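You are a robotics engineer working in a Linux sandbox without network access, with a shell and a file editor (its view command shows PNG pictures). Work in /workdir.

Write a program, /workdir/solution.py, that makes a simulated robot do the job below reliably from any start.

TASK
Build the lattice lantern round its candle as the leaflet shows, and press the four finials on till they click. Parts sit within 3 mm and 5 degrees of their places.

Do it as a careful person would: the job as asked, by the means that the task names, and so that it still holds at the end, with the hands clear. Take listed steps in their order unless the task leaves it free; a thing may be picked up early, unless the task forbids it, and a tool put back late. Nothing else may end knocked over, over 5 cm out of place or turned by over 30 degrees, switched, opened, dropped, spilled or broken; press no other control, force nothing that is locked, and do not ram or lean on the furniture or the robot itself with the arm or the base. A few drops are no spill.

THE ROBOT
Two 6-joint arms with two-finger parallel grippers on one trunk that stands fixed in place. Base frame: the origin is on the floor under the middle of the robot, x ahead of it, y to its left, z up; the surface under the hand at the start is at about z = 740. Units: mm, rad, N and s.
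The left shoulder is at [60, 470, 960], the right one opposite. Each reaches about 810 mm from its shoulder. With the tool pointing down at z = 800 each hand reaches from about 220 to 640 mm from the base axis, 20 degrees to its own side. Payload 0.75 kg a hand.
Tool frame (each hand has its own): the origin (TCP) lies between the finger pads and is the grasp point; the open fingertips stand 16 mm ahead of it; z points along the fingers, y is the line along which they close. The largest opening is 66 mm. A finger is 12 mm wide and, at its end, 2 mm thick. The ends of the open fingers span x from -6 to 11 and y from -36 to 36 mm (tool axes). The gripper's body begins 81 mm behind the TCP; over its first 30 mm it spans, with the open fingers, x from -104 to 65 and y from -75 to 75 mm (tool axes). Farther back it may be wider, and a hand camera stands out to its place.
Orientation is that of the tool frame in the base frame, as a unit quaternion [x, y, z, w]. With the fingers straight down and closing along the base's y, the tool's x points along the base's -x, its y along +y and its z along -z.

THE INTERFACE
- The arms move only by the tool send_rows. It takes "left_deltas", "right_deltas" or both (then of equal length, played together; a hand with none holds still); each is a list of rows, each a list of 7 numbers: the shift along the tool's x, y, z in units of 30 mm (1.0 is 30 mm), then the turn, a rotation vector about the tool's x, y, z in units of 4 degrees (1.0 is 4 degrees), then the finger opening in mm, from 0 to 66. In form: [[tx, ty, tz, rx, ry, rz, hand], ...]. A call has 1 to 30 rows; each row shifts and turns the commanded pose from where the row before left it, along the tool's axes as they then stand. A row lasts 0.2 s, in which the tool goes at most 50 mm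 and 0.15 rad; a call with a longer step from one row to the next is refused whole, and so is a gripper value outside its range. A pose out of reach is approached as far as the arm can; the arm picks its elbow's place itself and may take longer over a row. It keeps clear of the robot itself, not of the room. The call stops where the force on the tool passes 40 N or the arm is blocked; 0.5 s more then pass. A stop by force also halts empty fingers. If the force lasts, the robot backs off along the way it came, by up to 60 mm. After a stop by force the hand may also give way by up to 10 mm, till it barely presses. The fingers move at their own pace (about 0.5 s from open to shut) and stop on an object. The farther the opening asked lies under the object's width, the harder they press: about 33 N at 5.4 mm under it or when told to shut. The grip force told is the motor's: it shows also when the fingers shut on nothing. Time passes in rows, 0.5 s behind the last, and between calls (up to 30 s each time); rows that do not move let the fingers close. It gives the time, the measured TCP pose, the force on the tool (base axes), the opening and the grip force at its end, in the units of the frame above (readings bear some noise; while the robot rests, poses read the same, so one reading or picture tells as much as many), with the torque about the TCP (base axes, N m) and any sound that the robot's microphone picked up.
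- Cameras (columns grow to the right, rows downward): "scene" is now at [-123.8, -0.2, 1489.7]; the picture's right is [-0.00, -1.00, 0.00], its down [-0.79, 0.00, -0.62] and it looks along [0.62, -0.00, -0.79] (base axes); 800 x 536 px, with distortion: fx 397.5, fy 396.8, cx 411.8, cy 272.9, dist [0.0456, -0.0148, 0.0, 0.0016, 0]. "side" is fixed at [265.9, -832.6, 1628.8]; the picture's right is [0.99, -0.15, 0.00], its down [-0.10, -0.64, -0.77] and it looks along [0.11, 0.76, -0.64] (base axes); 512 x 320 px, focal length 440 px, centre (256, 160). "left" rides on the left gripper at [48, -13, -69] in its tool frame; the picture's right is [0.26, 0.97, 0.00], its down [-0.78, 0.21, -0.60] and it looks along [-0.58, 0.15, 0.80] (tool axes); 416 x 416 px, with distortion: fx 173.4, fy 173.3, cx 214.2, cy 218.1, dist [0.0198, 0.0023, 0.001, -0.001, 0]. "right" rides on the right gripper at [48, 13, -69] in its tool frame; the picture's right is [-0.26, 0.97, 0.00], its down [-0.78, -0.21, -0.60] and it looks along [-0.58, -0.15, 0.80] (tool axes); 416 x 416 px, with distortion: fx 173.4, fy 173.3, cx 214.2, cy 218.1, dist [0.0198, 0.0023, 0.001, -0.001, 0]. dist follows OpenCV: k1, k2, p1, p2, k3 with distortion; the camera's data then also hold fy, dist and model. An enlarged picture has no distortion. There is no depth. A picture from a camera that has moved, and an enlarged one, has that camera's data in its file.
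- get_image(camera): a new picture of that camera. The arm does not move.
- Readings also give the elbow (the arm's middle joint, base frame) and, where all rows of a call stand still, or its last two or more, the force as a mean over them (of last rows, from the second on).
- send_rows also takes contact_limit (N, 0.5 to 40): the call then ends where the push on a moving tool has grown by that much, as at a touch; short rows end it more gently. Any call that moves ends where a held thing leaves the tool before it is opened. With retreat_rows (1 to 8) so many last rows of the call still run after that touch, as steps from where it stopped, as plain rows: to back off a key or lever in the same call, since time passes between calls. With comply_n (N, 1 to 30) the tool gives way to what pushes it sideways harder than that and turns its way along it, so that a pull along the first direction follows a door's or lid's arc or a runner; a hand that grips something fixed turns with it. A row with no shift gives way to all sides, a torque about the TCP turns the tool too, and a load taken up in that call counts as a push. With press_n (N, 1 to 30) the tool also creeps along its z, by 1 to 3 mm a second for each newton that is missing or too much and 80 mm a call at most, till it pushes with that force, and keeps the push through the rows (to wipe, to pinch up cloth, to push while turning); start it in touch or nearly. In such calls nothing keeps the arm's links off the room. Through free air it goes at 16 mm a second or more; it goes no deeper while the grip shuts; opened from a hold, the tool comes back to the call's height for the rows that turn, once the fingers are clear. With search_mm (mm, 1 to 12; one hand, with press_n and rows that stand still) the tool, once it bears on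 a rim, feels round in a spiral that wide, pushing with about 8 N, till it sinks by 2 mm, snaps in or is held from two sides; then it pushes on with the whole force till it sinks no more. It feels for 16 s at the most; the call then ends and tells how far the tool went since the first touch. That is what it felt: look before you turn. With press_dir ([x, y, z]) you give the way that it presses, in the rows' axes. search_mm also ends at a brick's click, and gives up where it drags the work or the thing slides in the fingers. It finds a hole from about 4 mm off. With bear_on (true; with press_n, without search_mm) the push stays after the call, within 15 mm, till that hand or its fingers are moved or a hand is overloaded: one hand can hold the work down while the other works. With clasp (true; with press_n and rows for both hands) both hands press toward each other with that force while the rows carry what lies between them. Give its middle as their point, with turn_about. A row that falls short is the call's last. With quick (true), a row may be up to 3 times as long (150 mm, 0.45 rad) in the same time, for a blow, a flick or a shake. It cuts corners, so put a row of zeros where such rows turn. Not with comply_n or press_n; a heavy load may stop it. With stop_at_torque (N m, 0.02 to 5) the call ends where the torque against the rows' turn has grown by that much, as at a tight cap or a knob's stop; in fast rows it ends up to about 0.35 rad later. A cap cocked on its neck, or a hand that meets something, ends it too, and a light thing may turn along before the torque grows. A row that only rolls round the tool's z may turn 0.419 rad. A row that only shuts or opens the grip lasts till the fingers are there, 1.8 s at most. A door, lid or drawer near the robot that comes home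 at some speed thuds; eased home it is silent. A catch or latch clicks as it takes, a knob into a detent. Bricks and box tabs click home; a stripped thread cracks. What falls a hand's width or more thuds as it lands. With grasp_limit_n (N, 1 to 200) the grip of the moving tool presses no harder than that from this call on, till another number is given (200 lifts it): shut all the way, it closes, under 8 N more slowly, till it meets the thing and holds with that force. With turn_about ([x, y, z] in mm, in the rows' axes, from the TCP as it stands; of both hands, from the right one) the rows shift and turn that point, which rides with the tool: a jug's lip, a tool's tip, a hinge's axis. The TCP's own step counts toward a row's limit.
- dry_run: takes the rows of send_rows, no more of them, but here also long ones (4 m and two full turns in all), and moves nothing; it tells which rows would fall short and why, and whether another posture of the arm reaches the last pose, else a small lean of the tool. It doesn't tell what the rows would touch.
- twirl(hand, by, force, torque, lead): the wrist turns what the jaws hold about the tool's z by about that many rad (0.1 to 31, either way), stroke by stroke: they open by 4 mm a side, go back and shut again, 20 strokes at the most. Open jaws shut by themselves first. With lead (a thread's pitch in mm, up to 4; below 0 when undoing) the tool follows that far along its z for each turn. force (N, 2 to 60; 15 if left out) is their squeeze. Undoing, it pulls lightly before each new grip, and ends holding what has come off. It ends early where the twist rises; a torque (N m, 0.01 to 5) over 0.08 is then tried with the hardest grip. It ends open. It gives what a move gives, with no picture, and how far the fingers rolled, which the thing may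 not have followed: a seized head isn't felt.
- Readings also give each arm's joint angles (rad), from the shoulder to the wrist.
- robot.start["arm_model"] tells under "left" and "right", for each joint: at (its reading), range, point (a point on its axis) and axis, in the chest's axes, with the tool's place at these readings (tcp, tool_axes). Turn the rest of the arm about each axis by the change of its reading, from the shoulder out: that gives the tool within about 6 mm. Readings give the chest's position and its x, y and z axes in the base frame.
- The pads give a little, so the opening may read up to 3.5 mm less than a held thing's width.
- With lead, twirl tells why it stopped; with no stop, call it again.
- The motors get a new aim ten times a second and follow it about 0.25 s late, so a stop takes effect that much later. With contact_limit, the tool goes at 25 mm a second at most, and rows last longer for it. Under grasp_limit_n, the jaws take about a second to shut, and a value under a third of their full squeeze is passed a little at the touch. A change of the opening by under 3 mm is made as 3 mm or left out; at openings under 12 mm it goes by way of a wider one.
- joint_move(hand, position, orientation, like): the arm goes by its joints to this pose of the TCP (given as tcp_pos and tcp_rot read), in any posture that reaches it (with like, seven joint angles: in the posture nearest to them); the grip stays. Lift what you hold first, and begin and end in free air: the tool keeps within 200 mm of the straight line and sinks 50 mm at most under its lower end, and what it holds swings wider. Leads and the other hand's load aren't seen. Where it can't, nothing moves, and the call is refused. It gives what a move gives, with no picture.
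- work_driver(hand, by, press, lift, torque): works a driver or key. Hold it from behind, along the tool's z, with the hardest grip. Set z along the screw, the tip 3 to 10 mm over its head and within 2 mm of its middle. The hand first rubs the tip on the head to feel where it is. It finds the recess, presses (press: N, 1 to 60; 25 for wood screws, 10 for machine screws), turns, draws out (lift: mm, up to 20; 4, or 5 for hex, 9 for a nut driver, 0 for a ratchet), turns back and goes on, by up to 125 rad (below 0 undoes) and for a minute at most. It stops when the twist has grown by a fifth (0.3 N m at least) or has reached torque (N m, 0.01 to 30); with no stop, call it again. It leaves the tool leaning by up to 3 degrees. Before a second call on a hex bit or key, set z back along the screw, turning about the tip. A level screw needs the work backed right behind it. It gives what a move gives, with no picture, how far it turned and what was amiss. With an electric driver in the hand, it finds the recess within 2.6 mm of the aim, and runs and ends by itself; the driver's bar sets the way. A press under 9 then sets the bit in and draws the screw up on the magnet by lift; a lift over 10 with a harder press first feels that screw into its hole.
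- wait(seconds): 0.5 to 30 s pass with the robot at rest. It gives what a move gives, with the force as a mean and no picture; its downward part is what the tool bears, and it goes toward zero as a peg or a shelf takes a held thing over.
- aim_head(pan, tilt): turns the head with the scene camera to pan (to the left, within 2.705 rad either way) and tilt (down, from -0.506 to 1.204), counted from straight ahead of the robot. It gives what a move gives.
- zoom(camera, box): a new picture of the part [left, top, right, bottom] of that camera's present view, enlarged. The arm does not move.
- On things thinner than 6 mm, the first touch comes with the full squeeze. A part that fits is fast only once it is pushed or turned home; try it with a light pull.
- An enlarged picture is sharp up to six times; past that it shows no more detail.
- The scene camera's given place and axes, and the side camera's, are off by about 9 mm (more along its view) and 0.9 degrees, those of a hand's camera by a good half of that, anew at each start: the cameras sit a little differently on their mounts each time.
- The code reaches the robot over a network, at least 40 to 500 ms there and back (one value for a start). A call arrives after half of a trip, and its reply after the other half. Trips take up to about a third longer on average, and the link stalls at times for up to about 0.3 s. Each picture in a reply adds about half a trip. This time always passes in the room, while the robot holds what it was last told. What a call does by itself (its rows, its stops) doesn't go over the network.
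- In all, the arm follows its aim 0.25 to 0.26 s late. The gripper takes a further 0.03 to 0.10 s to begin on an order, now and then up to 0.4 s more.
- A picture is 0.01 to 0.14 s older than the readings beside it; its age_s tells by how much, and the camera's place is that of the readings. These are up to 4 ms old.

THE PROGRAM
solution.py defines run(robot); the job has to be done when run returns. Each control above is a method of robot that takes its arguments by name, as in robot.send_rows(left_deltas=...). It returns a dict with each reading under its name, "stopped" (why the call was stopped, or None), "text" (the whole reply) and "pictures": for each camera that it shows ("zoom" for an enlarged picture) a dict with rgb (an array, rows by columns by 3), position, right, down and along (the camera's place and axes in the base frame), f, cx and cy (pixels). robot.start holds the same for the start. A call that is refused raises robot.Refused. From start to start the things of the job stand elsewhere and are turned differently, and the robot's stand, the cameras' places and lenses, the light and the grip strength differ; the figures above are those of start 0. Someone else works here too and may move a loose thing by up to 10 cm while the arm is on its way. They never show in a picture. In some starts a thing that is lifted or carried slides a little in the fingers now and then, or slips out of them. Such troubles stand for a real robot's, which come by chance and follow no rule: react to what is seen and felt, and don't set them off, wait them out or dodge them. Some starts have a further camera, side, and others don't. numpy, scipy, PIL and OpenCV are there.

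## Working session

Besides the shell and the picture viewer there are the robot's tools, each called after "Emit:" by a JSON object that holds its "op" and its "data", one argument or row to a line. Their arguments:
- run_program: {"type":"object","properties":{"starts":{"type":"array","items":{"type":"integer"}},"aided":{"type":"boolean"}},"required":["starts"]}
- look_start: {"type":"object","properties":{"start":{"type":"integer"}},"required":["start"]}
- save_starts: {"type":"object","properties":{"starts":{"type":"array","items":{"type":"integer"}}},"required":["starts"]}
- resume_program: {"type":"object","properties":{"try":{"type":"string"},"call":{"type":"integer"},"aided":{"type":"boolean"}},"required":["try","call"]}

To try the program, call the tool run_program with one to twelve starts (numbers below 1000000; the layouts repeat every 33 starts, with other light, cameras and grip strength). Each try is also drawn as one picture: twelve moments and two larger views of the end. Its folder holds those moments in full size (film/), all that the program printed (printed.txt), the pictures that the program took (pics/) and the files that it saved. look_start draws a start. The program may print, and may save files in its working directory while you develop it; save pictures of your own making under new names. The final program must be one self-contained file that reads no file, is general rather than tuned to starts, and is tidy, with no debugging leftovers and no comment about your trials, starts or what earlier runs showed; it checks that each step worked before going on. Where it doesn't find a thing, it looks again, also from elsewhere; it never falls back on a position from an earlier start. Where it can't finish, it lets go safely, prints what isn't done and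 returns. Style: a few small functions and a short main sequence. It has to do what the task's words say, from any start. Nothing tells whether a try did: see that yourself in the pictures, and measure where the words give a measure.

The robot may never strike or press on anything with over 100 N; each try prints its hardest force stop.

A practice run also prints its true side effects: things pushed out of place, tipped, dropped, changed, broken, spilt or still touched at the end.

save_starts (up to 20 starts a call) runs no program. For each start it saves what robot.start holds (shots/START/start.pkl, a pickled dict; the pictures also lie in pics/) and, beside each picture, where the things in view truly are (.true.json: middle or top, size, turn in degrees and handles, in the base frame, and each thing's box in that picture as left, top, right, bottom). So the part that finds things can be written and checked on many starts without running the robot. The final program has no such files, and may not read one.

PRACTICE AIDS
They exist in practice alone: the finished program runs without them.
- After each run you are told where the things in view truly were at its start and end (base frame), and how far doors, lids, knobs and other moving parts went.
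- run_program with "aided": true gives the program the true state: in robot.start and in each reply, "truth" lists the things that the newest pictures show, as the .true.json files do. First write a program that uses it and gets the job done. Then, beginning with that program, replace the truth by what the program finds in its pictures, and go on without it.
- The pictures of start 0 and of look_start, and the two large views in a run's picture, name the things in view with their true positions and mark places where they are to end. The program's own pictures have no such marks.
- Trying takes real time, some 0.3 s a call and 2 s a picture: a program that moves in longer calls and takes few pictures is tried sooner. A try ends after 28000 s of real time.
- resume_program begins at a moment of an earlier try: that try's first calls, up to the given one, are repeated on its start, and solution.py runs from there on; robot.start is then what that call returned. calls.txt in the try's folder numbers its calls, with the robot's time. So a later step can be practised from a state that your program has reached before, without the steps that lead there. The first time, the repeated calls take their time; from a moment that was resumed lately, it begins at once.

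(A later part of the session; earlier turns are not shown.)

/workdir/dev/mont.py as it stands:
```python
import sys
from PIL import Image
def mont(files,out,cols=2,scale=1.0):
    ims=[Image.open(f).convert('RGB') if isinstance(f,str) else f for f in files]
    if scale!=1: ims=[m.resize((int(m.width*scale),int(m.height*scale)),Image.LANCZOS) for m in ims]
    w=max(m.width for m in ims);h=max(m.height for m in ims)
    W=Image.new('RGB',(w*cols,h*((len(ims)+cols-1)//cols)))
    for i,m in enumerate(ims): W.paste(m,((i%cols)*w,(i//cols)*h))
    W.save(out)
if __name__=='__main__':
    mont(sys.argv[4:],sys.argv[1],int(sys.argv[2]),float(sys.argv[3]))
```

```bash
cd /workdir; cat src/70_handle.py src/90_main.py src/98_debug.py; ls dev; cat dev/build.sh dev/ck.py dev/resume.py dev/seg.sh
```

```text
# ---------------------------------------------------------------- taking and putting

def sight(bench, arm, thing):
    """The pose of a thing as this arm reckons it, from its hand's camera; a rack is matched with its parts."""
    group, sigma = [thing], PROPPED if thing.shape is CROWN else ON_TABLE
    if thing.state == "racked":
        group = [part for part in bench.all(thing.shape) if part.state == "racked"] + bench.all(RACKS[thing.shape][0])
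        sigma = spread(2.5, 2.5, 2, 0.4, 0.4, 0.4)
    body, known = [(part.shape, part.pose) for part in group], [*arm.body(), *bench.placed(*group)]
    view, pivot = arm.view(corners_of([(thing.shape, thing.pose)]), 15), pose(middle_of([(thing.shape, thing.pose)]))
    move, quality, _ = match([view], body, pivot, sigma, known)
    trace("sight", thing.shape.name, quality, to_twist(inv(pivot) @ move @ pivot) / spread(1, 1, 1, 1, 1, 1))
    snap("sight", view, moved(move, body), known)
    if quality < 0.38:
        raise Trouble(f"the {thing.shape.name} is not where it was")
    return move @ thing.pose


def holds(move):
    return move.arm.opening == 0 and max(move.how.width - 4.5, 2) < move.arm.width < move.how.opening - 2


def grasp(bench, move):
    """Closes the hand on a thing; gives the thing's pose in the hand."""
    arm, thing = move.arm, move.thing
    arm.grip(move.how.opening)
    travel(arm, thing.pose @ move.grip @ shift(z=-STAND_OFF), obstacles(bench))
    where = sight(bench, arm, thing)
    arm.line(where @ move.grip @ shift(z=-14))
    arm.line(where @ move.grip, 5)
    arm.settle(where @ move.grip)
    hold = inv(arm.tool()) @ where
    arm.grip(0)
    trace("grasp", arm.width, to_twist(hold @ move.grip) / spread(1, 1, 1, 1, 1, 1))
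    if not holds(move):
        raise Trouble(f"the fingers did not close on the {thing.shape.name}")
    return shift(y=-(hold @ move.grip)[1, 3]) @ hold


PADS = shift(z=11)
# How far the seat, the part in the fingers and the watching camera may be from where they are thought to be.
DOUBTS = np.r_[spread(4, 4, 1.2, 0.4, 0.4, 1.5), spread(2, 0.3, 2, 0.6, 6, 0.6), spread(2, 2, 2, 0.5, 0.5, 0.5)]
BIAS = np.diag(spread(0.12, 0.12, 0.12, 0.08, 0.08, 0.08) ** 2)  # what even a perfect match may be off by


class Load:
    """A part in a hand, on its way to a goal. Poses are as that arm reckons them: the offset leads there
    from the bench's frame, the skew from the other arm's, and the hold is the part's pose in the hand."""

    def __init__(self, bench, move):
        self.bench, self.arm, self.shape = bench, move.arm, move.thing.shape
        self.foot = (0, 0, -15 if self.shape is POST else 0)
        self.first_hold, self.slips = grasp(bench, move), np.zeros((3, 6))
        self.aim_at(move.thing.pose)

    def aim_at(self, goal):
        """Notes the things that the part goes into at its goal, how deep, and where its foot enters."""
        self.goal, self.seat, self.depth = goal, [], 0
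        x, y, z = apply(inv(self.bench.base.pose), goal[:3, 3])
        if max(abs(x), abs(y)) < 75 and z > 15:
            self.seat, self.depth = self.bench.all("built"), HANDLING[self.shape].depth
        elif any(apart(slot, goal)[0] < 8 for slot in self.bench.slots(self.shape)):
            self.seat, self.depth = self.bench.all(RACKS[self.shape][0], "racked"), 15 if self.shape is POST else 30
        self.mouth = shift(z=self.depth) @ goal @ pose(self.foot)
        self.correct(self.slips * [[-1], [0], [-1]])

    def correct(self, step):
        self.slips += step.reshape(3, 6)
        self.offset, slid, self.skew = (pivot @ from_twist(slip) @ inv(pivot)
                                        for pivot, slip in zip((self.mouth, PADS, self.mouth), self.slips))
        self.hold = slid @ self.first_hold

    def over(self, height, aside=(0, 0)):
        """The tool pose that puts the part so far over its goal."""
        return shift(*aside, height) @ self.offset @ self.goal @ inv(self.hold)

    def miss(self):
        """How far the part's foot is from its goal sideways and upward, and how much the part is tilted."""
        now, goal = self.arm.tool() @ self.hold, self.offset @ self.goal
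        way = apply(now, self.foot) - apply(goal, self.foot)
        return np.hypot(*way[:2]), way[2], np.linalg.norm(now[:3, 2] - goal[:3, 2])

    def told(self):  # trace
        now, goal = self.arm.tool() @ self.hold, self.offset @ self.goal  # trace
        return np.r_[apply(now, self.foot) - apply(goal, self.foot), to_twist(now @ inv(goal))[3:] / DEG]  # trace

    def watch(self):
        """Brings the other hand's camera to where it sees the most of the part; gives the arms that see it."""
        def merit(eye):
            rays = (points - eye) / np.linalg.norm(points - eye, axis=1, keepdims=True)
            return ConvexHull(np.vstack([rays, [0, 0, 0]])).volume * in_sight(eye, points, cover).mean() ** 2

        watcher, cover = self.arm.other, self.arm.body() + self.bench.placed()
        points = apply(self.arm.tool() @ self.hold, self.shape.points[self.shape.points[:, 2] < 50])
        swept = [part for down in np.linspace(0, self.depth + 14, 3)
                 for part in moved(shift(z=-down), self.arm.body() + self.arm.holding())]
        options = lookouts(watcher, [self.mouth[:3, 3]], (110, 240), obstacles(self.bench) + swept, 4000, 1.35, 20)[:80]
        self.arm.relax()
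        for q in sorted(options, key=lambda q: -merit(watcher.camera(q)[:3, 3]))[:3]:
            with contextlib.suppress(Trouble):
                travel(watcher, watcher.tool(q), obstacles(self.bench))
                watcher.relax()
                trace("watch", len(options), watcher.camera()[:3, 3] - self.mouth[:3, 3], q)
                return [watcher, self.arm]
        return [self.arm]

    def look(self, eyes):
        """Corrects offset, hold and skew by these arms' pictures; tells whether part and seat were both seen."""
        arm, region = self.arm, abs(corners_of([(self.shape, np.eye(4))])).max(0) * [1, 1, 0] + [30, 30, 45]
        views = [eye.view(apply(self.mouth, list(itertools.product(*zip(region, -region))))) for eye in eyes]
        known, pull_back, seen = np.diag(DOUBTS ** -2), -self.slips.ravel() / DOUBTS ** 2, [not self.seat, False]
        for (eye, view), k in itertools.product(zip(eyes, views), (0, 1)):
            bodies = [moved(self.offset, [(thing.shape, thing.pose) for thing in self.seat]), arm.holding()]
            cover = (bodies[1 - k] + arm.body() + moved(self.skew, arm.other.body())
                     + moved(self.offset, self.bench.placed(*self.seat)))
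            pivot, effect = (self.offset @ self.mouth, arm.tool() @ PADS)[k], np.eye(6, 18, 6 * k)
            if eye is not arm:
                effect[:, 12:], view.pose = -carried(self.mouth, pivot), self.skew @ eye.camera()
            sigma = np.sqrt(np.diag(effect @ inv(known) @ effect.T))
            move, quality, information = refine(view, bodies[k], pivot, sigma, cover)
            trace("   refine", "holder " if eye is arm else "watcher", ("seat", "part")[k], quality, to_twist(inv(pivot) @ move @ pivot) / spread(1, 1, 1, 1, 1, 1))
            if quality > FOUND:
                weight = effect.T @ np.linalg.solve(np.eye(6) + information @ BIAS, information)
                known, seen[k] = known + weight @ effect, True
                self.correct(np.linalg.solve(known, weight @ to_twist(inv(pivot) @ move @ pivot)))
        self.correct(np.linalg.solve(known, pull_back))
        for eye, view in zip(eyes, views): view.pose = (np.eye(4) if eye is arm else self.skew) @ eye.camera(); snap("look", view, arm.holding() + moved(self.offset, [(t.shape, t.pose) for t in self.seat]), arm.body() + moved(self.skew, arm.other.body()))  # trace
        trace("   slips", *(self.slips / spread(1, 1, 1, 1, 1, 1)).round(1))
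        return all(seen)

    def enters(self, eyes, aside):
        """Lowers the part from over its goal; tells whether it has gone in, a wide part with all its corners."""
        start = self.over(self.depth + 3, aside)
        self.arm.line(start, 3)
        self.arm.settle(start, apply(self.hold, self.foot), (0.6, 0.6, 2))
        trace("over", self.told())
        self.arm.line(self.over(max(self.depth - 7, 0), aside), 2, free=False)
        trace("down", self.depth - 7, self.told(), self.arm.reply[self.arm.side + "_force"])
        if self.miss()[1] > self.depth - 1.8 or self.shape not in (PANE, CROWN):
            return self.miss()[1] < self.depth - 1.8
        self.look(eyes)
        trace("entered", self.told())
        sideways, height, tilt = self.miss()
        return sideways < 2.5 and height + 50 * tilt < self.depth - 1.2

    def slides_down(self):
        for height in np.linspace(self.depth - 7, 0, (self.depth + 22) // 30 + 1)[1:]:
            self.arm.line(self.over(height), 2 if self.depth < 30 else 6, free=False)
            trace("down", round(height), self.told(), self.arm.reply[self.arm.side + "_force"])
            if self.miss()[1] > height + 7:
                return False
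        return True

    def press_home(self, eyes):
        """Presses the part down, a finial until it clicks; tells whether it is seated."""
        for force in (8, 13, 18, 23, 28, 32) if self.shape is FINIAL else (4, 9):
            self.arm.press(self.over(0), apply(self.hold, self.foot), force)
            trace("pressed", force, self.told(), self.arm.reply[self.arm.side + "_force"])
            if self.arm.clicked if self.shape is FINIAL else self.miss()[1] < 1.5:
                break
        self.arm.relax()
        if self.shape is FINIAL:
            return self.arm.clicked
        self.look(eyes)
        trace("seen", self.told())
        return self.miss()[1] < min(self.depth / 2, 6) and self.miss()[2] < 3 * DEG

    def insert(self, beside):
        """Tries until the part has gone into its place, with a new look and a slightly other aim each time."""
        eyes, jams = self.watch(), 0
        for attempt in range(16):
            if not self.look(eyes):
                raise Trouble(f"the {self.shape.name} and its place cannot be seen")
            if attempt == 0 and any(beside):
                self.arm.line(self.over(self.depth + 6, beside), 5)
            aside = 0.2 * np.sqrt(max(attempt - 3, 0)) * np.array([np.cos(2.4 * attempt), np.sin(2.4 * attempt)])
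            if self.enters(eyes, aside) or self.arm.clicked:
                if self.slides_down() and self.press_home(eyes):
                    return
                jams += self.miss()[1] < min(self.depth / 2, 20)
                if jams == 2:
                    raise Stuck(f"the {self.shape.name} does not go right home")
            self.lift(self.depth + 8)
        raise Trouble(f"the {self.shape.name} does not go in")

    def lift(self, height):
        """Draws the part straight up, if it is at its goal, until it is so high over it."""
        sideways, above, _ = self.miss()
        if sideways < 25 and above < height:
            self.arm.line(shift(z=height - above) @ self.arm.tool() if sideways > 8 else self.over(height), 6, free=False)

    def put(self, goal):
        """Carries the part to a goal; a pane arrives beside the posts' dowels, which leave it little room."""
        self.aim_at(goal)
        beside = goal[:2, 1] * np.sign(goal[:3, 1] @ (self.arm.shoulder - goal[:3, 3])) * (22 if self.depth > 100 else 0)
        travel(self.arm, self.over(self.depth + 14, beside), obstacles(self.bench))
        if self.seat:
            self.insert(beside)
        else:
            self.look([self.arm])
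            self.arm.line(self.over(4), 4)
            self.arm.line(self.over(-0.5), 2, free=False)

    def put_back(self, origin):
        """Returns the part to where it was, or at least lowers it until it rests on something."""
        try:
            self.lift(self.depth + 12)
            park(self.arm.other, self.bench)
            self.put(origin)
        except Trouble:
            height = np.inf
            while self.arm.tool()[2, 3] < height - 3:
                height = self.arm.tool()[2, 3]
                self.arm.line(shift(z=-8) @ self.arm.tool(), 3, free=False)


def carry(bench, move):
    """Takes a part to its goal."""
    arm, thing, origin, load = move.arm, move.thing, move.thing.pose, Load(bench, move)
    thing.state, arm.load, arm.clicked = "held", load, False
    try:
        load.lift(max(LIFT, load.depth + 12))
        load.put(move.goal)
    except Trouble as trouble:
        trace("TROUBLE", trouble, move.arm.width)
        if holds(move) and not (arm.clicked or isinstance(trouble, Stuck)):
            load.put_back(origin)
        load.goal = min(origin, move.goal, key=lambda place: apart(place, arm.tool() @ load.hold)[0])
        raise
    finally:
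        thing.pose, thing.state, arm.load = load.goal, "built" if arm.clicked and thing.shape is FINIAL else "put", None


def slide_base(bench, move):
    arm = move.arm
    hold = grasp(bench, move)
    path = np.array(slide_path(arm.tool() @ hold, move.goal))
    arm.follow(arm.joints_for(shift(z=3) @ path @ inv(hold)), 10, free=False)
    arm.line(shift(z=-0.5) @ move.goal @ inv(hold), 3, free=False)
    bench.base.pose = move.goal


def perform(bench, move):
    """Makes a move, takes the hands away and looks at the result. Grips that failed are avoided from then on."""
    arm, thing, tools = move.arm, move.thing, [move.thing.pose @ move.grip, move.goal @ move.grip]
    try:
        (slide_base if thing is bench.base else carry)(bench, move)
    except Trouble as trouble:
        print(f"Moving the {thing.shape.name}: {trouble}.")
        arm.mishaps += tools
    with contextlib.suppress(Trouble):
        arm.relax()
    arm.grip(move.how.opening)
    with contextlib.suppress(Trouble):
        arm.line(arm.tool() @ shift(z=-STAND_OFF), 10, free=False)
    park(arm.other, bench)
    park(arm, bench)
    bench.survey()


# ---------------------------------------------------------------- the job

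def look_around(bench, arms, shape):
    """Searches with the hands' cameras for a part that the head's does not show."""
    for x, y in itertools.product((0.8, 0.25), (0.15, 0.5, 0.85)):
        arm, spot = arms[y < 0.6], np.r_[bench.low + (x, y) * (bench.high - bench.low), TABLE]
        options = lookouts(arm, [spot], (200, 240), obstacles(bench))
        if len(options):
            travel(arm, arm.tool(options[arm.camera(options)[:, 2, 2].argmin()]), obstacles(bench))
            bench.search_missing(arm, arm.view(), arm.body())
            park(arm, bench)
        if any(thing.state != "built" for thing in bench.all(shape)):
            return
    raise Trouble(f"a {shape.name} was not found")


def bring_base_near(bench, arms):
    """Clears the way and slides the base to where the hands reach all round it."""
    sites = list(rate_sites(bench, arms))
    for _ in range(12):
        move = choose_site(bench, arms, sites)
        path = slide_path(bench.base.pose, move.goal)
        blocking = in_the_way(bench, path)
        if blocking:
            keep_free = [(BASE, where) for where in path] + [(Shape().block(110, 0, 22), move.goal)]
            perform(bench, next_move(bench, arms, blocking[:1], [move.goal @ SEATS[blocking[0].shape][0]], keep_free))
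        else:
            perform(bench, move)
        distance, angle = apart(bench.base.pose, move.goal)
        if distance < 12 and angle < 8 * DEG:
            return
    raise Trouble("the base could not be brought near")


def assemble(bench, arms, shape):
    """Fills all seats of one kind of part."""
    for _ in range(6 + 3 * len(SEATS[shape])):
        if not bench.free_seats(shape):
            return
        checkpoint(bench.robot, bench, arms)
        if all(thing.state == "built" for thing in bench.all(shape)):
            look_around(bench, arms, shape)
        parts = [thing for thing in bench.all(shape) if thing.state != "built"]
        perform(bench, next_move(bench, arms, parts, bench.free_seats(shape)))
    raise Trouble(f"a {shape.name} could not be put in its place")


def run(robot):
    robot = Counted(robot); SNAPS[0] = 0  # trace
    arms, left_to_do = [Arm(robot, side) for side in ("left", "right")], list(SEATS)
    arms[0].other, arms[1].other = arms[::-1]
    try:
        if RESUME:  # trace
            bench, arms = restore(robot, RESUME)  # trace
            for shape in SEATS: assemble(bench, arms, shape)  # trace
            return print("DONE")  # trace
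        for arm in arms:
            clear_the_view(arm)
        bench = Bench(robot)
        bench.find_fixtures()
        bench.survey()
        for arm in arms:
            arm.errors[6:9] = arms[0].errors[6:9]
            calibrate(arm, bench)
            park(arm, bench)
        bench.survey()
        bring_base_near(bench, arms)
        while left_to_do:
            assemble(bench, arms, left_to_do[0])
            del left_to_do[0]
        print("The lantern is built.")
    except Trouble as trouble:
        print(f"Stopped: {trouble}. Not done: {', '.join(shape.name for shape in left_to_do)}.")


SNAPS = [0]


def trace(*values):
    with np.printoptions(precision=2, suppress=True, linewidth=200):
        with open("trace.txt", "a") if "Counted" in globals() and "NoRobot" not in globals() else contextlib.nullcontext() as f:
            say(*[round(float(v), 2) if isinstance(v, (float, np.floating)) else v for v in values], file=f)


say = print


def print(*values, **options):
    say(*values, **options)
    if "NoRobot" not in globals(): trace("PRINT", *values)


def snap(name, view, placed, cover=()):
    SNAPS[0] += 1
    im = np.uint8(view.image)[..., ::-1].copy()
    scale = max(1, 800 // max(im.shape))
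    im = cv2.resize(im, None, fx=scale, fy=scale, interpolation=cv2.INTER_CUBIC)
    for i, (shape, where) in enumerate(placed):
        for u in (view.project(view.edges(shape, where, [*placed[:i], *placed[i + 1:], *cover])[0]) + .5) * scale - .5:
            cv2.circle(im, (int(round(u[0] * 8)), int(round(u[1] * 8))), 9, (0, 255, 0) if i == 0 else (255, 255, 0), -1, cv2.LINE_AA, 3)
    cv2.imwrite(f"s{SNAPS[0]:03d}_{name}.jpg", im)
    trace(f"      [s{SNAPS[0]:03d}]")
base0.py
build.sh
ck.py
dims.py
ed.py
fake.py
kin.py
leaflets.pkl
lib.py
models.py
models2.py
mont.py
o1.txt
o2.txt
plot.py
resume.py
seg.sh
t1.py
t10.py
t11.py
t12.py
t13.py
t14.py
t15.py
t16.py
t17.py
t18.py
t19.py
t2.py
t20.py
t3.py
t4.py
t5.py
t6.py
t7.py
t8.py
t9.py
tc.sh
tr.sh
u1.py
u2.py
u3.py
u4.py
v1.py
v2.py
v3.py
vis.py
x1.py
x2.py
x3.py
x4.py
x5.py
x6.py
x7.py
x8.py
#!/bin/bash
# build.sh [extra files]: solution.py from the sources
cd /workdir; cat src/[0-9]*.py "$@" > solution.py; python -m py_compile solution.py; wc -l solution.py


import pickle, io, os


class Counted:
    def __init__(s, robot, n=0): s.robot, s.n = robot, n
    def __getattr__(s, name):
        a = getattr(s.robot, name)
        if not callable(a) or name == 'Refused': return a
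        def call(**k):
            s.n += 1
            return a(**k)
        return call


def named():
    return {**{s.name: s for s in (BASE, POST, PANE, CROWN, GRILLE, SOCKET, CANDLE, FINIAL, POST_RACK, PANE_RACK)},
            **{k: v for k, v in globals().items() if isinstance(v, type) and k in ('Arm', 'Bench', 'View', 'Thing')}}


def checkpoint(robot, bench, arms):
    ids = {id(v): k for k, v in named().items()}; ids[id(robot)] = 'robot'
    class P(pickle.Pickler):
        def persistent_id(s, o): return ids.get(id(o))
    for arm in arms: arm.reply = {k: v for k, v in arm.reply.items() if k != 'pictures'}
    with open(f'ck{robot.n}.pkl', 'wb') as f: P(f).dump((bench, arms))
    trace('CHECKPOINT', robot.n, [(t.shape.name[:3]) for t in bench.all('built')])


def restore(robot, path):
    objs = {**named(), 'robot': robot}
    class U(pickle.Unpickler):
        def persistent_load(s, k): return objs[k]
    robot.n = int(os.path.basename(path)[2:-4])
    bench, arms = U(open(path, 'rb')).load()
    arms[0].other, arms[1].other = arms[::-1]; arms[0].load = arms[1].load = None
    return bench, arms
RESUME = None
#!/bin/bash
# seg.sh run fromline toline [head]
sed -n "$2,$3p" /workdir/runs/$1/trace.txt | grep -v -e settle -e creep -e ^search -e ^built -e CHECKP | sed -E 's/ +/ /g; s/\[ /[/g; s/ \]/]/g; s/(\.[0-9])[0-9]([] ])/\1\2/g' | awk '/^ \[s[0-9]+\]/{printf "%s", $0; next} /^ refine/{printf "%s", " " substr($2,1,1) substr($3,1,1) $4; next} /^ slips/{printf "%s", $0; next} /^down|^over|^pressed|^entered|^seen/{printf "\n %s %s %s %s %s %s %s %s %s %s", $1,$2,$3,$4,$5,$6,$7,$9,$10,$11; next} {printf "\n%s", $0}' | cut -c1-200 | head -${4:-50}; echo
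```

```bash
cd /workdir; for s in 128 131 102; do echo == $s; cat runs/025_start$s/printed.txt | grep -v -e '^ ' | grep -e Moving -e Stopped -e built\\. | uniq -c | head -30; grep -n -e PRINT -e TROUBLE -e ^plan -e HEARD runs/025_start$s/trace.txt | cut -c1-130 | head -70; done
```

```text
== 128
      1 Moving the finial: the finial is not where it was.
      1 Moving the pane: stopped in row 23 (right hand): the held thing left the tool; the commanded pose is now the measured one.
      1 Moving the pane: the right hand is held back.
      1 Moving the pane: the pane and its place cannot be seen.
      1 Stopped: no hand can move the pane. Not done: pane, crown, finial, grille.
52:plan grille 2.8 0 1 0.41 left 30.0
72:plan finial 3.46 0 8 1.01 right 80.0
76:PRINT Moving the finial: the finial is not where it was.
82:plan finial 4.25 0 9 1.78 right 90.0
103:plan finial 3.38 0 45 0.92 right 70.0
136:plan socket 0.68 0 0 0.68 right 0.0
203:plan candle 2.54 0 0 2.54 right 50.0
243:plan post 2.19 1 0 0.99 right 45.0
327:plan post 1.2 0 0 0.95 right 30.0
373:plan post 0.26 0 1 0.02 left 15.0
423:plan post 0.24 0 0 0.24 left 30.0
464:plan pane 0.02 0 1 0.0 right 12.0
470:HEARD  thud
471:TROUBLE stopped in row 23 (right hand): the held thing left the tool; the commanded pose is now the measured one 0.0
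472:PRINT Moving the pane: stopped in row 23 (right hand): the held thing left the tool; the commanded pose is now the measured on
484:plan pane 0.01 1 0 0.0 right 8.0
689:TROUBLE the right hand is held back 3.7
731:PRINT Moving the pane: the right hand is held back.
743:plan pane 0.19 0 2 0.12 right 20.0
827:plan pane 0.07 0 0 0.0 right 8.0
949:TROUBLE the pane and its place cannot be seen 3.7
960:PRINT Moving the pane: the pane and its place cannot be seen.
974:plan pane 51.12 0 2 0.12 right 20.0
1037:plan pane 51 0 0 inf left 0.0
1038:PRINT Stopped: no hand can move the pane. Not done: pane, crown, finial, grille.
== 131
      1 Moving the base: the base is not where it was.
     15 Moving the finial: the right hand is held back.
      1 Stopped: a finial could not be put in its place. Not done: finial, grille.
115:plan candle 2.0 0 1 0.0 left 10.0
146:PRINT Moving the base: the base is not where it was.
188:plan socket 0.74 0 0 0.74 left 10.0
233:plan candle 0.0 0 0 0.0 left 10.0
310:plan post 0.36 2 2 0.0 left 10.0
389:plan post 0.36 0 0 0.1 left 20.0
512:plan post 0.26 0 1 0.21 left 10.0
564:plan post 0.05 0 0 0.05 left 20.0
651:plan pane 0.54 0 2 0.0 right 8.0
706:plan pane 0.54 0 0 0.27 right 32.0
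762:plan pane 0.27 0 1 0.0 right 8.0
821:plan pane 0.27 0 0 0.27 right 32.0
934:plan crown 0.17 0 0 0.17 left 20.0
986:plan finial 70.26 0 0 1.12 right 60.0
1007:HEARD  snap
1013:plan finial 69.16 0 19 3.51 right 110.0
1030:plan finial 103.94 0 1 0.94 right 50.0
1059:HEARD  snap
1061:HEARD  pop
1066:plan finial 62.59 1 14 8.48 right 140.0
1074:PRINT Moving the finial: the right hand is held back.
1079:plan finial 64.15 1 15 10.04 right 140.0
1087:PRINT Moving the finial: the right hand is held back.
1092:plan finial 65.59 1 14 11.48 right 140.0
1100:PRINT Moving the finial: the right hand is held back.
1105:plan finial 67.15 1 15 13.04 right 140.0
1113:PRINT Moving the finial: the right hand is held back.
1118:plan finial 68.59 1 14 14.48 right 140.0
1126:PRINT Moving the finial: the right hand is held back.
1131:plan finial 70.15 1 15 16.04 right 140.0
1138:PRINT Moving the finial: the right hand is held back.
1143:plan finial 71.59 1 14 17.48 right 140.0
1151:PRINT Moving the finial: the right hand is held back.
1156:plan finial 73.15 1 15 19.04 right 140.0
1164:PRINT Moving the finial: the right hand is held back.
1169:plan finial 74.59 1 14 20.48 right 140.0
1177:PRINT Moving the finial: the right hand is held back.
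1182:plan finial 76.15 1 15 22.04 right 140.0
1190:PRINT Moving the finial: the right hand is held back.
1195:plan finial 77.59 1 14 23.48 right 140.0
1203:PRINT Moving the finial: the right hand is held back.
1208:plan finial 79.15 1 15 25.04 right 140.0
1216:PRINT Moving the finial: the right hand is held back.
1221:plan finial 80.59 1 14 26.48 right 140.0
1229:PRINT Moving the finial: the right hand is held back.
1234:plan finial 82.15 1 15 28.04 right 140.0
1242:PRINT Moving the finial: the right hand is held back.
1247:plan finial 83.59 1 14 29.48 right 140.0
1255:PRINT Moving the finial: the right hand is held back.
1259:PRINT Stopped: a finial could not be put in its place. Not done: finial, grille.
== 102
      1 Moving the base: the fingers did not close on the base.
      1 Moving the post: the left hand is held back.
      1 Moving the pane: the pane and its place cannot be seen.
      1 Stopped: a pane was not found. Not done: pane, crown, finial, grille.
60:plan socket 2.1 0 1 0.09 right 20.0
96:PRINT Moving the base: the fingers did not close on the base.
129:plan socket 0.75 0 0 0.75 right 10.0
169:plan candle 0.07 0 0 0.07 left 20.0
217:plan post 4.25 0 2 0.0 left 10.0
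329:plan post 4.25 0 6 0.01 left 15.0
374:plan post 2.26 0 0 0.76 left 40.0
421:plan post 1.5 0 1 0.82 left 35.0
474:plan post 0.68 0 0 0.68 left 40.0
496:TROUBLE the left hand is held back 19.0
571:PRINT Moving the post: the left hand is held back.
583:plan post 1.56 0 0 1.56 left 60.0
644:plan pane 2.1 0 1 1.68 right 44.0
755:plan pane 0.53 0 1 0.11 left 24.0
811:plan pane 0.53 3 0 0.42 right 32.0
868:plan pane 0.11 0 0 0.11 left 24.0
876:HEARD  thud, thud
888:TROUBLE the pane and its place cannot be seen 3.9
899:PRINT Moving the pane: the pane and its place cannot be seen.
918:plan pane 0.0 0 1 0.0 right 12.0
989:plan pane 0.0 0 1 0.0 right 12.0
1117:PRINT Stopped: a pane was not found. Not done: pane, crown, finial, grille.
```

```bash
cd /workdir; dev/seg.sh 025_start131 986 1090 90; ls runs/025_start131/ | head -20; ls runs/025_start131/film
```

```text
plan finial 70.2 0 0 1.1 right 60.0
sight finial 0.4 [-3.5 -1.1 0.5 0.0 -0.0 -1.2] [s138]
grasp 17.0 [0.4 -0.5 -0.3 0.0 -0.0 -0.0]
watch 80 [9.5 68.6 162.0] [0.8 0.3 1.3 0.3 1. 2.6] ws0.4 wp0.5 hs0.5 hp0.5 [s139] [s140] slips [3.6 -1.8 -1.9 -0.2 -0. -0.6] [0.9 -0.7 -0.9 0.1 1.6 -0.1] [0.2 2.6 3.9 -0.1 0.4 -0.4]
 over [-0.0 0.0 14.2 0.1 0.1 -0.2]   
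 down 4 [-1.0 -0.7 2.7 -0.1 -0.0 [-1.0, -0.6, 0.9]
 down 0 [0.2 0.2 1.4 0.3 -0.0 [-1.8, -0.8, 2.4]
HEARD snap
 pressed 8 [0.1 -0.4 0.1 0.0 0.1 [0.1, 0.0, 9.5]
refit True post 0.6 [-0.0 0.0 -0.0 -0. -0.0 0.0] [s141]
plan finial 69.1 0 19 3.5 right 110.0
sight finial 0.4 [-1.8 0.7 0.7 -0.0 -0.0 1.0] [s142]
grasp 16.8 [-0.4 -0.3 0.7 0.0 -0.2 0.1] hs0.0 hp0.6 [s143] slips [0. 0. 0. 0. 0. 0.] [0.5 -0.7 -0.3 0. 0.6 -0.2] [0. 0. 0. 0. 0. 0.]
refit True post 0.6 [0.0 0.0 -0.0 0.0 -0.0 0.0] [s144]
refit True finial 0.6 [7.0 3.6 0.6 -0.2 -0. 0.7] [s145]
plan finial 103.9 0 1 0.9 right 50.0
sight finial 0.5 [-2.4 0.0 -0.0 -0.0 0. -1.0] [s146]
grasp 16.3 [-0.2 -0.3 0.0 -0.0 0.0 -0.1]
watch 80 [61.3 55.3 169.5] [0.7 0.6 0.9 0.5 1.7 0.3] ws0.3 wp0.3 hs0.6 hp0.6 [s147] [s148] slips [4.4 2.9 -2.7 -0.2 -0.3 -0.3] [1. -0.7 -0.4 0.1 -0.2 -0.] [0. 0. 0. 0. 0. 0.]
 over [0.5 0.4 15.6 0.2 -0.1 -0.2]   
 down 4 [1.0 -0.9 3.9 0.3 0.0 [-0.6, 0.1, 1.7]
 down 0 [-0.0 0.9 1.9 0.6 0.1 [-0.1, 0.1, 1.8]
 pressed 8 [-0.2 0.4 1.4 0.5 0.0 [-0.7, 0.2, 10.0]
 pressed 13 [-0.7 0.1 1.0 0.2 0.2 [0.6, -1.5, 13.6]
 pressed 18 [-0.3 0.3 0.9 0.6 0.2 [0.0, 0.5, 17.9]
 pressed 23 [-0.7 0.9 0.7 0.6 0.4 [0.3, 0.7, 22.5]
 pressed 28 [-0.6 0.6 0.7 0.6 0.5 [0.4, 1.4, 24.2]
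HEARD snap
 pressed 32 [-0.8 0.3 0.3 0.5 0.6 [1.4, 2.4, 28.1]
HEARD pop
refit True post 0.5 [-0.1 0.0 -0.0 -0.0 -0.0 0.1] [s149]
plan finial 62.5 1 14 8.4 right 140.0
sight finial 0.6 [-1.9 -1.0 0.9 0.0 -0.0 -1.2] [s150]
 FORCE [-4.9, -6.1, 4.9]
 FORCE [-4.1, -5.6, 6.5]
PRINT Moving the finial: the right hand is held back.
refit True post 0.5 [-0.0 0. -0.0 -0.0 -0.0 -0.0] [s151]
plan finial 64.1 1 15 10.0 right 140.0
sight finial 0.6 [-2.0 -1.0 0.8 0.0 -0. -1.3] [s152]
 FORCE [-5.1, -5.5, 3.4]
 FORCE [-2.7, -5.3, 5.8]
PRINT Moving the finial: the right hand is held back.
refit True post 0.5 [0.0 -0.0 -0.0 -0.0 -0.0 -0.0] [s153]

calls.txt
ck1002.pkl
ck1016.pkl
ck1030.pkl
ck1044.pkl
ck1058.pkl
ck191.pkl
ck231.pkl
ck288.pkl
ck348.pkl
ck428.pkl
ck473.pkl
ck533.pkl
ck579.pkl
ck623.pkl
ck670.pkl
ck738.pkl
ck777.pkl
ck807.pkl
ck825.pkl
00_0s.png
01_46s.png
02_140s.png
03_240s.png
04_395s.png
05_766s.png
06_955s.png
07_1314s.png
08_1616s.png
09_1990s.png
10_2728s.png
11_2925s.png
```

```bash
cd /workdir; dev/seg.sh 025_start102 860 925 60; dev/seg.sh 025_start128 464 760 110
```

```text
refit True post 0.6 [-0.0 0.1 0.0 -0.0 -0.0 0.1] [s116]
refit True pane 0.5 [0.3 0.1 0.2 0.0 -0.0 -0.0] [s117]
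plan pane 0.1 0 0 0.1 left 24.0
sight pane 0.4 [0.9 -1.8 0.1 -0.1 -0.0 1.0] [s118]
grasp 3.9 [-0.1 0.4 -0.5 -0.2 -0.0 -0.0]
HEARD thud, thud
 FORCE [2.7, -5.9, 1.5]
watch 80 [64.9 -148.8 72.0] [0.6 0.5 1.4 0.9 1.1 -2.5] ws0.2 wp0.5 hs0.3 hp0.5 [s119] [s120] slips [0. 0. 0. 0. 0. 0.] [2. 0.3 1.1 -0.5 -0.5 0.2] [-1. -1.3 1.6 -0. 0.1 -0.1]
TROUBLE the pane and its place cannot be seen 3.9
watch 80 [62.1 -150.0 71.5] [0.6 0.5 1.4 0.9 1.1 -2.5] ws0.1 wp0.5 hs0.3 hp0.5 [s121] [s122] slips [0. 0. 0. 0. 0. 0.] [2.1 0.4 1.2 -0.5 -0.5 0.1] [-1.2 -1.4 1.4 -0. 0.1 -0.]
PRINT Moving the pane: the pane and its place cannot be seen.
refit True post 0.4 [0.0 -0.0 -0. -0.0 -0. 0.0] [s123]
refit True pane 0.1 [2.3 -6.1 0.2 -0.5 0.3 2.3] [s124]
plan pane 0.0 0 1 0.0 right 12.0
sight pane 0.5 [0.5 0.2 1.7 -0.0 -0.2 0.2] [s125]
grasp 3.9 [0.4 0.6 0.1 -0.1 0.1 0.0]


plan pane 0.0 0 1 0.0 right 12.0
sight pane 0.5 [0.2 -0.9 1.0 -0.1 -0.1 0.3] [s071]
grasp 3.7 [0.1 -0.2 0.3 -0.1 -0.1 0.0]
HEARD thud
TROUBLE stopped in row 23 (right hand): the held thing left the tool; the commanded pose is now the measured one 0.0
PRINT Moving the pane: stopped in row 23 (right hand): the held thing left the tool; the commanded pose is now the measured one.
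refit True post 0.6 [0. -0.0 -0.0 -0. 0.0 -0.0] [s072]
refit True pane 0.1 [-1.6 -2.7 -0.2 0.1 0.1 0.1] [s073]
plan pane 0.0 1 0 0.0 right 8.0
sight pane 0.4 [0.1 0.1 1.1 0.1 0.1 0.2] [s074]
grasp 3.7 [0.7 0.3 0.0 -0.1 -0.2 0.0]
watch 80 [-76.1 94.6 123.5] [1.3 0.3 1.6 -0.9 0.3 -2.2] ws0.6 wp0.6 hs0.5 hp0.4 [s075] [s076] slips [-0.4 -0.9 0. -0.1 -0.2 0.3] [0.5 -0.1 0.6 0. 0.1 -0.3] [0.6 1.1 -1. -0.1 -0.2 0.1]
 over [0.9 -0.2 133.3 -0.0 -0.2 -0.1]   
 down 123 [0.8 0.4 122.7 0.1 -0.1 [0.6, 1.0, 0.8] ws0.6 wp0.7 hs0.5 hp0.4 [s077] [s078] slips [0. -1.1 -0.2 -0.1 -0.1 0.4] [0.5 -0.1 0.6 0.1 0.1 -0.3] [0.9 0.9 -1.3 -0. -0.1 0.2]
 entered [0.3 0.6 122.6 0.0 -0.2 -0.2]   
 down 98 [1.7 0.6 98.7 0.2 -0.0 [0.9, 1.7, 3.3]
 down 74 [-6.2 5.7 83.6 0.7 -0.1 [-5.2, -0.4, 14.5] ws0.5 wp0.5 hs0.5 hp0.4 [s079] [s080] slips [0.2 -1.2 -0.2 -0.1 -0.2 0.5] [0. -0. -0.4 0.1 9.7 -0.4] [0.7 0.9 -1.3 -0.1 -0.1 0.2]
 over [0.5 0.0 133.1 0.0 0.0 -0.1]   
 down 123 [0.7 0.4 122.4 0.1 -0.0 [0.8, 2.7, 1.0] ws0.5 wp0.7 hs0.5 hp0.4 [s081] [s082] slips [0.5 -0.8 -0.1 -0.1 -0.1 0.5] [0.1 -0.1 0.2 0.1 9.9 -0.5] [1. 1.4 -1.3 -0.1 -0.1 0.2]
 entered [1.0 0.2 121.5 -0.0 -0.4 -0.0]   
 down 98 [0.8 0.4 98.4 0.1 -0.1 [0.5, 0.2, 1.9]
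 down 74 [-8.9 6.1 83.6 0.5 0.1 [-4.1, -1.5, 15.8] ws0.5 wp0.5 hs0.5 hp0.4 [s083] [s084] slips [3.7 -1.7 -0.2 -0. -0.1 1.7] [-0.5 0. -0.9 -0.5 19.8 -0.6] [0.8 1. -1.2 -0.1 -0.1 0.1]
 FORCE [4.4, 4.5, 0.4]
 FORCE [6.0, 4.6, 0.6]
 FORCE [-4.6, -4.0, -2.4]
 over [-0.3 -0.4 133.3 -0.0 0.1 0.0]   
 down 123 [0.3 0.4 121.4 -0.0 -0.0 [4.8, 3.9, 1.2] ws0.6 wp0.7 hs0.5 hp0.4 [s085] [s086] slips [4.1 -1.4 0.2 -0. -0. 1.7] [-0.5 0. -0.6 -0.5 20. -0.7] [0.9 1.3 -0.9 -0.1 -0.1 0.]
 entered [0.1 0.7 120.8 -0.0 -0.3 -0.3]   
 down 98 [0.7 0.3 98.5 -0.0 -0.1 [0.4, 0.7, 1.0]
 down 74 [-6.2 2.9 84.3 0.3 0.6 [-2.9, 0.2, 13.9] ws0.5 wp0.6 hs0.6 hp0.4 [s087] [s088] slips [5. -2. 0.2 -0. -0.1 2.] [-0.9 -0. -0.2 0.2 29.2 -0.6] [0.8 0.8 -1.1 -0.1 -0.2 -0.]
 FORCE [-4.2, -3.9, -1.9]
 over [0.3 0.8 132.8 0.1 -0.0 0.]   
 down 123 [-0.2 0.0 122.1 -0.0 0.1 [1.6, 1.7, 1.3] ws0.5 wp0.7 hs0.6 hp0.4 [s089] [s090] slips [5.6 -1.5 0.4 0. -0.1 2.1] [-1.1 -0. -0.9 0.3 29.2 -0.4] [1.3 1.4 -0.8 -0.1 -0.2 0.]
 entered [-0.4 -0.1 122.7 -0.1 0.0 -0.2]   
 down 98 [1.9 -0.1 99.5 -0.1 -0.2 [1.5, 1.0, 1.1]
 down 74 [-9.7 3.6 83.2 0.0 0.6 [-2.3, 0.1, 13.8] ws0.5 wp0.5 hs0.6 hp0.3 [s091] [s092] slips [5.6 -1.6 -0.1 0. -0. 2.] [-1. 0. -0.9 0. 39.7 -0.1] [1. 1.1 -1. -0.1 -0.1 -0.1]
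 FORCE [-4.2, -2.0, -4.5]
 over [2.1 3.1 131.8 0.4 -0.5 -0.5]   
 down 123 [-2.7 0.6 129.8 0.5 0.3 [4.1, 3.6, 9.5] ws0.5 wp0.6 hs0.7 hp0.4 [s093] [s094] slips [5.9 -2. 0.6 0.1 -0.1 1.9] [-1.7 -0.1 -1.2 0.3 39.5 -0.3] [1.5 1. -0.8 -0.1 -0.1 -0.2]
 FORCE [3.4, 4.6, -2.5]
 FORCE [-8.2, -4.9, -4.6]
 FORCE [-6.0, -2.5, -4.9]
 over [3.3 3.0 130.6 0.2 -0.6 -0.6]   
 down 123 [-1.2 0.4 130.4 0.6 0.0 [1.3, 2.1, 3.9] ws0.5 wp0.6 hs0.7 hp0.4 [s095] [s096] slips [6.1 -1.8 0.7 0.1 -0.1 2.] [-1.8 -0.1 -1. 0.3 39.4 -0.2] [1.4 1. -0.7 -0.1 -0.1 -0.2]
 FORCE [-6.2, -2.5, -3.5]
 FORCE [-6.5, -3.0, -4.0]
 over [-0.1 2.2 129.7 0.1 -0.0 -0.4]   
 down 123 [-8.5 -3.4 128.1 0.1 1.1 [3.4, 3.6, 7.0] ws0.4 wp0.6 hs0.6 hp0.4 [s097] [s098] slips [5.6 -1.5 0.4 0. -0.1 1.9] [-2. -0.1 -0.5 1. 38.1 -0.4] [1.2 1.4 -0.9 -0.1 -0.1 -0.2]
 entered [-11.3 -1.8 128. 0.7 2.4 0.8]    ws0.4 wp0.6 hs0.6 hp0.4 [s099] [s100] slips [5.1 -1.3 0.3 -0.1 -0.1 2.] [-2.2 -0.1 -0.5 0.6 37.8 -0.3] [0.9 1.6 -1. -0.2 -0.1 -0.1]
 FORCE [-5.5, -3.7, -3.7]
TROUBLE the right hand is held back 3.7
 FORCE [-4.5, 5.2, 1.6]
watch 31 [-75.2 161.4 112.3] [0.8 1.0 0.8 0.8 0.4 0.6] ws0.6 wp0.6 hs0.6 hp0.5 [s101] [s102] slips [-0.5 0.7 0.8 0. 0.1 0.4] [-2.5 -0.1 -0.6 0.5 37.8 -0.5] [-1.2 0.5 -0.4 0.1 -0. -0.2]
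 over [-0.2 -0.2 32.9 -0.0 0.0 0.1]   
 down 23 [-0.1 -0.0 22.3 0.0 0.1 [1.0, 0.2, 0.4] ws0.6 wp0.5 hs0.5 hp0.5 [s103] [s104] slips [-0.1 0.8 0.8 0. 0.1 0.3] [-2.5 -0.1 -0.3 0.4 37.8 -0.5] [-0.7 0.6 -0.3 -0. -0. -0.4]
 entered [-0.4 0.8 22.0 -0.0 0.1 -0.0]   
 down 0 [0.1 0.4 0.0 0.2 0.3 [0.7, 0.0, 3.0]
 pressed 4 [0.3 0.5 -0.1 0.2 0.2 [0.9, 0.0, 7.2] ws0.6 wp0.5 hs0.4 hp0.5 [s105] [s106] slips [0.3 0.2 1.3 -0.1 0. 0.4] [-2. -0.2 0.4 0.1 38.4 -0.6] [-0.5 -0. 0.5 -0.3 -0.2 -0.3]
 seen [-0.3 -0.4 -1.1 -0.4 0.5 -0.4]   
PRINT Moving the pane: the right hand is held back.
refit True post 0.5 [3.7 -0.7 -0.1 0.0 -0.0 1.9] [s107]
refit True pane 0.6 [-0.0 -0.9 -0.0 0.0 0.0 0.0] [s108]
plan pane 0.1 0 2 0.1 right 20.0
sight pane 0.4 [0.2 -0.8 1.7 0.1 -0.2 -0.0] [s109]
grasp 3.7 [-0.3 0.6 0.5 -0.0 -0.1 0.2]
 FORCE [-2.3, -5.4, -2.6]
 FORCE [-5.8, 4.7, -0.6]
watch 80 [95.1 128.1 83.3] [0.6 0.7 0.9 0.8 1.5 -1.5] ws0.6 wp0.6 hs0.4 hp0.5 [s110] [s111] slips [0.3 1.6 0.5 0.1 0.3 0.2] [-0.2 -0.1 0.8 0.3 0.3 -0.5] [-2. -0.9 -1.5 0.2 0.1 -0.4]
```

```bash
cd /workdir; python dev/mont.py pics/a.png 3 0.6 runs/025_start128/s072*.jpg runs/025_start128/s079*.jpg runs/025_start128/s080*.jpg runs/025_start128/s107*.jpg runs/025_start102/s116*.jpg runs/025_start102/s119*.jpg
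```

```text
(no output)
```

View /workdir/pics/a.png

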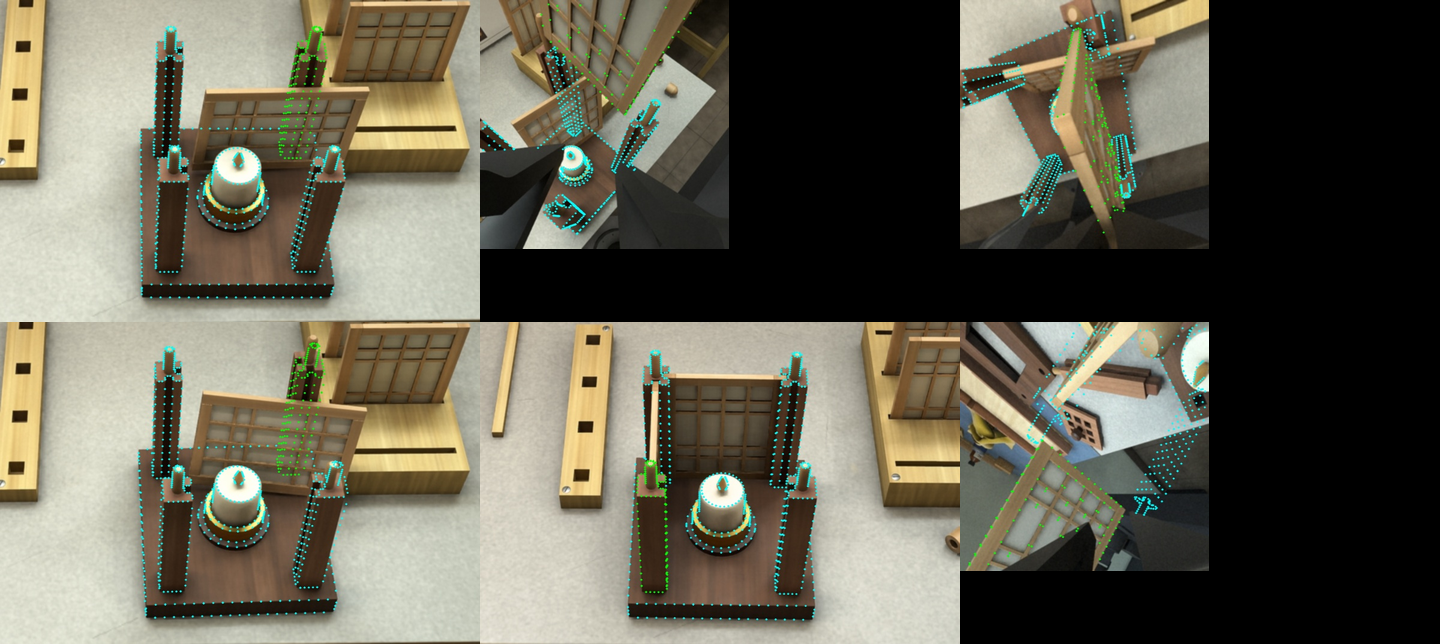

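```bash
cd /workdir; sed -n 866,900p runs/025_start102/trace.txt | cut -c1-200; grep -n CHECKP runs/025_start102/trace.txt | tail -6; python dev/mont.py pics/a.png 3 0.8 runs/025_start102/s118*.jpg runs/025_start102/s119*.jpg runs/025_start102/s120*.jpg runs/025_start102/s123*.jpg runs/025_start102/s117*.jpg
```

```text
built pos:0.8/0.73 pos:0.6/0.78 pos:0.8/0.64 pos:0.5/0.57 pan:0.7/0.66 bas:0.5/0.91 soc:0.4/0.83 can:0.7/0.68
CHECKPOINT 688 ['pos', 'pos', 'pos', 'pos', 'pan', 'bas', 'soc', 'can']
plan pane 0.11 0 0 0.11 left 24.0
   creep [-0.19 -0.43 -0.56  0.06  0.01  0.  ]
sight pane 0.49 [ 0.97 -1.89  0.18 -0.19 -0.02  1.07]
      [s118]
   settle [-1.38  2.49 -2.23]
   settle [-1.28  1.05 -1.49]
   settle [ 0.09 -0.38 -0.6 ]
grasp 3.9 [-0.16  0.4  -0.57 -0.23 -0.06 -0.04]
HEARD  thud, thud
   FORCE [2.7, -5.9, 1.5]
watch 80 [  64.96 -148.86   72.05] [ 0.61  0.5   1.44  0.95  1.15 -2.57]
   creep [ 0.62  0.1  -0.72  0.16  0.01  0.14]
   creep [ 0.16  0.76 -0.75 -0.06 -0.02 -0.09]
   refine watcher seat 0.24 [ 0.76  1.02 -0.08  0.59 -0.83  0.63]
   refine watcher part 0.55 [ 3.54 -0.24  2.25 -0.1  -0.5  -0.16]
   refine holder  seat 0.38 [-0.44  1.    0.92 -0.06 -0.14  0.3 ]
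   refine holder  part 0.57 [ 0.46  0.39  0.22 -0.52 -0.2   0.2 ]
      [s119]
      [s120]
   slips [0. 0. 0. 0. 0. 0.] [ 2.   0.3  1.1 -0.5 -0.5  0.2] [-1.  -1.3  1.6 -0.   0.1 -0.1]
TROUBLE the pane and its place cannot be seen 3.9
watch 80 [  62.15 -150.06   71.55] [ 0.62  0.5   1.42  0.95  1.15 -2.55]
   creep [ 0.57 -0.1  -0.59  0.12  0.05  0.09]
   creep [-0.79  1.3  -0.49 -0.03 -0.05 -0.2 ]
   refine watcher seat 0.19 [ 0.79  0.76 -1.66  0.43 -0.08  0.28]
   refine watcher part 0.54 [ 1.51 -0.97  1.02  0.2   0.11 -0.2 ]
   refine holder  seat 0.36 [-0.46  1.03  0.92 -0.07 -0.15  0.25]
   refine holder  part 0.57 [-0.64  0.32  0.17 -0.14 -0.12 -0.02]
      [s121]
      [s122]
   slips [0. 0. 0. 0. 0. 0.] [ 2.1  0.4  1.2 -0.5 -0.5  0.1] [-1.2 -1.4  1.4 -0.   0.1 -0. ]
PRINT Moving the pane: the pane and its place cannot be seen.
refit True post 0.45 [ 0.01 -0.04 -0.   -0.03 -0.    0.01]
754:CHECKPOINT 601 ['pos', 'pos', 'pos', 'pos', 'bas', 'soc', 'can']
810:CHECKPOINT 645 ['pos', 'pos', 'pos', 'pos', 'bas', 'soc', 'can']
867:CHECKPOINT 688 ['pos', 'pos', 'pos', 'pos', 'pan', 'bas', 'soc', 'can']
917:CHECKPOINT 761 ['pos', 'pos', 'pos', 'pos', 'pan', 'bas', 'soc', 'can']
988:CHECKPOINT 821 ['pos', 'pos', 'pos', 'pos', 'pan', 'pan', 'bas', 'soc', 'can']
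1101:CHECKPOINT 892 ['pos', 'pos', 'pos', 'pos', 'pan', 'pan', 'pan', 'bas', 'soc', 'can']
```

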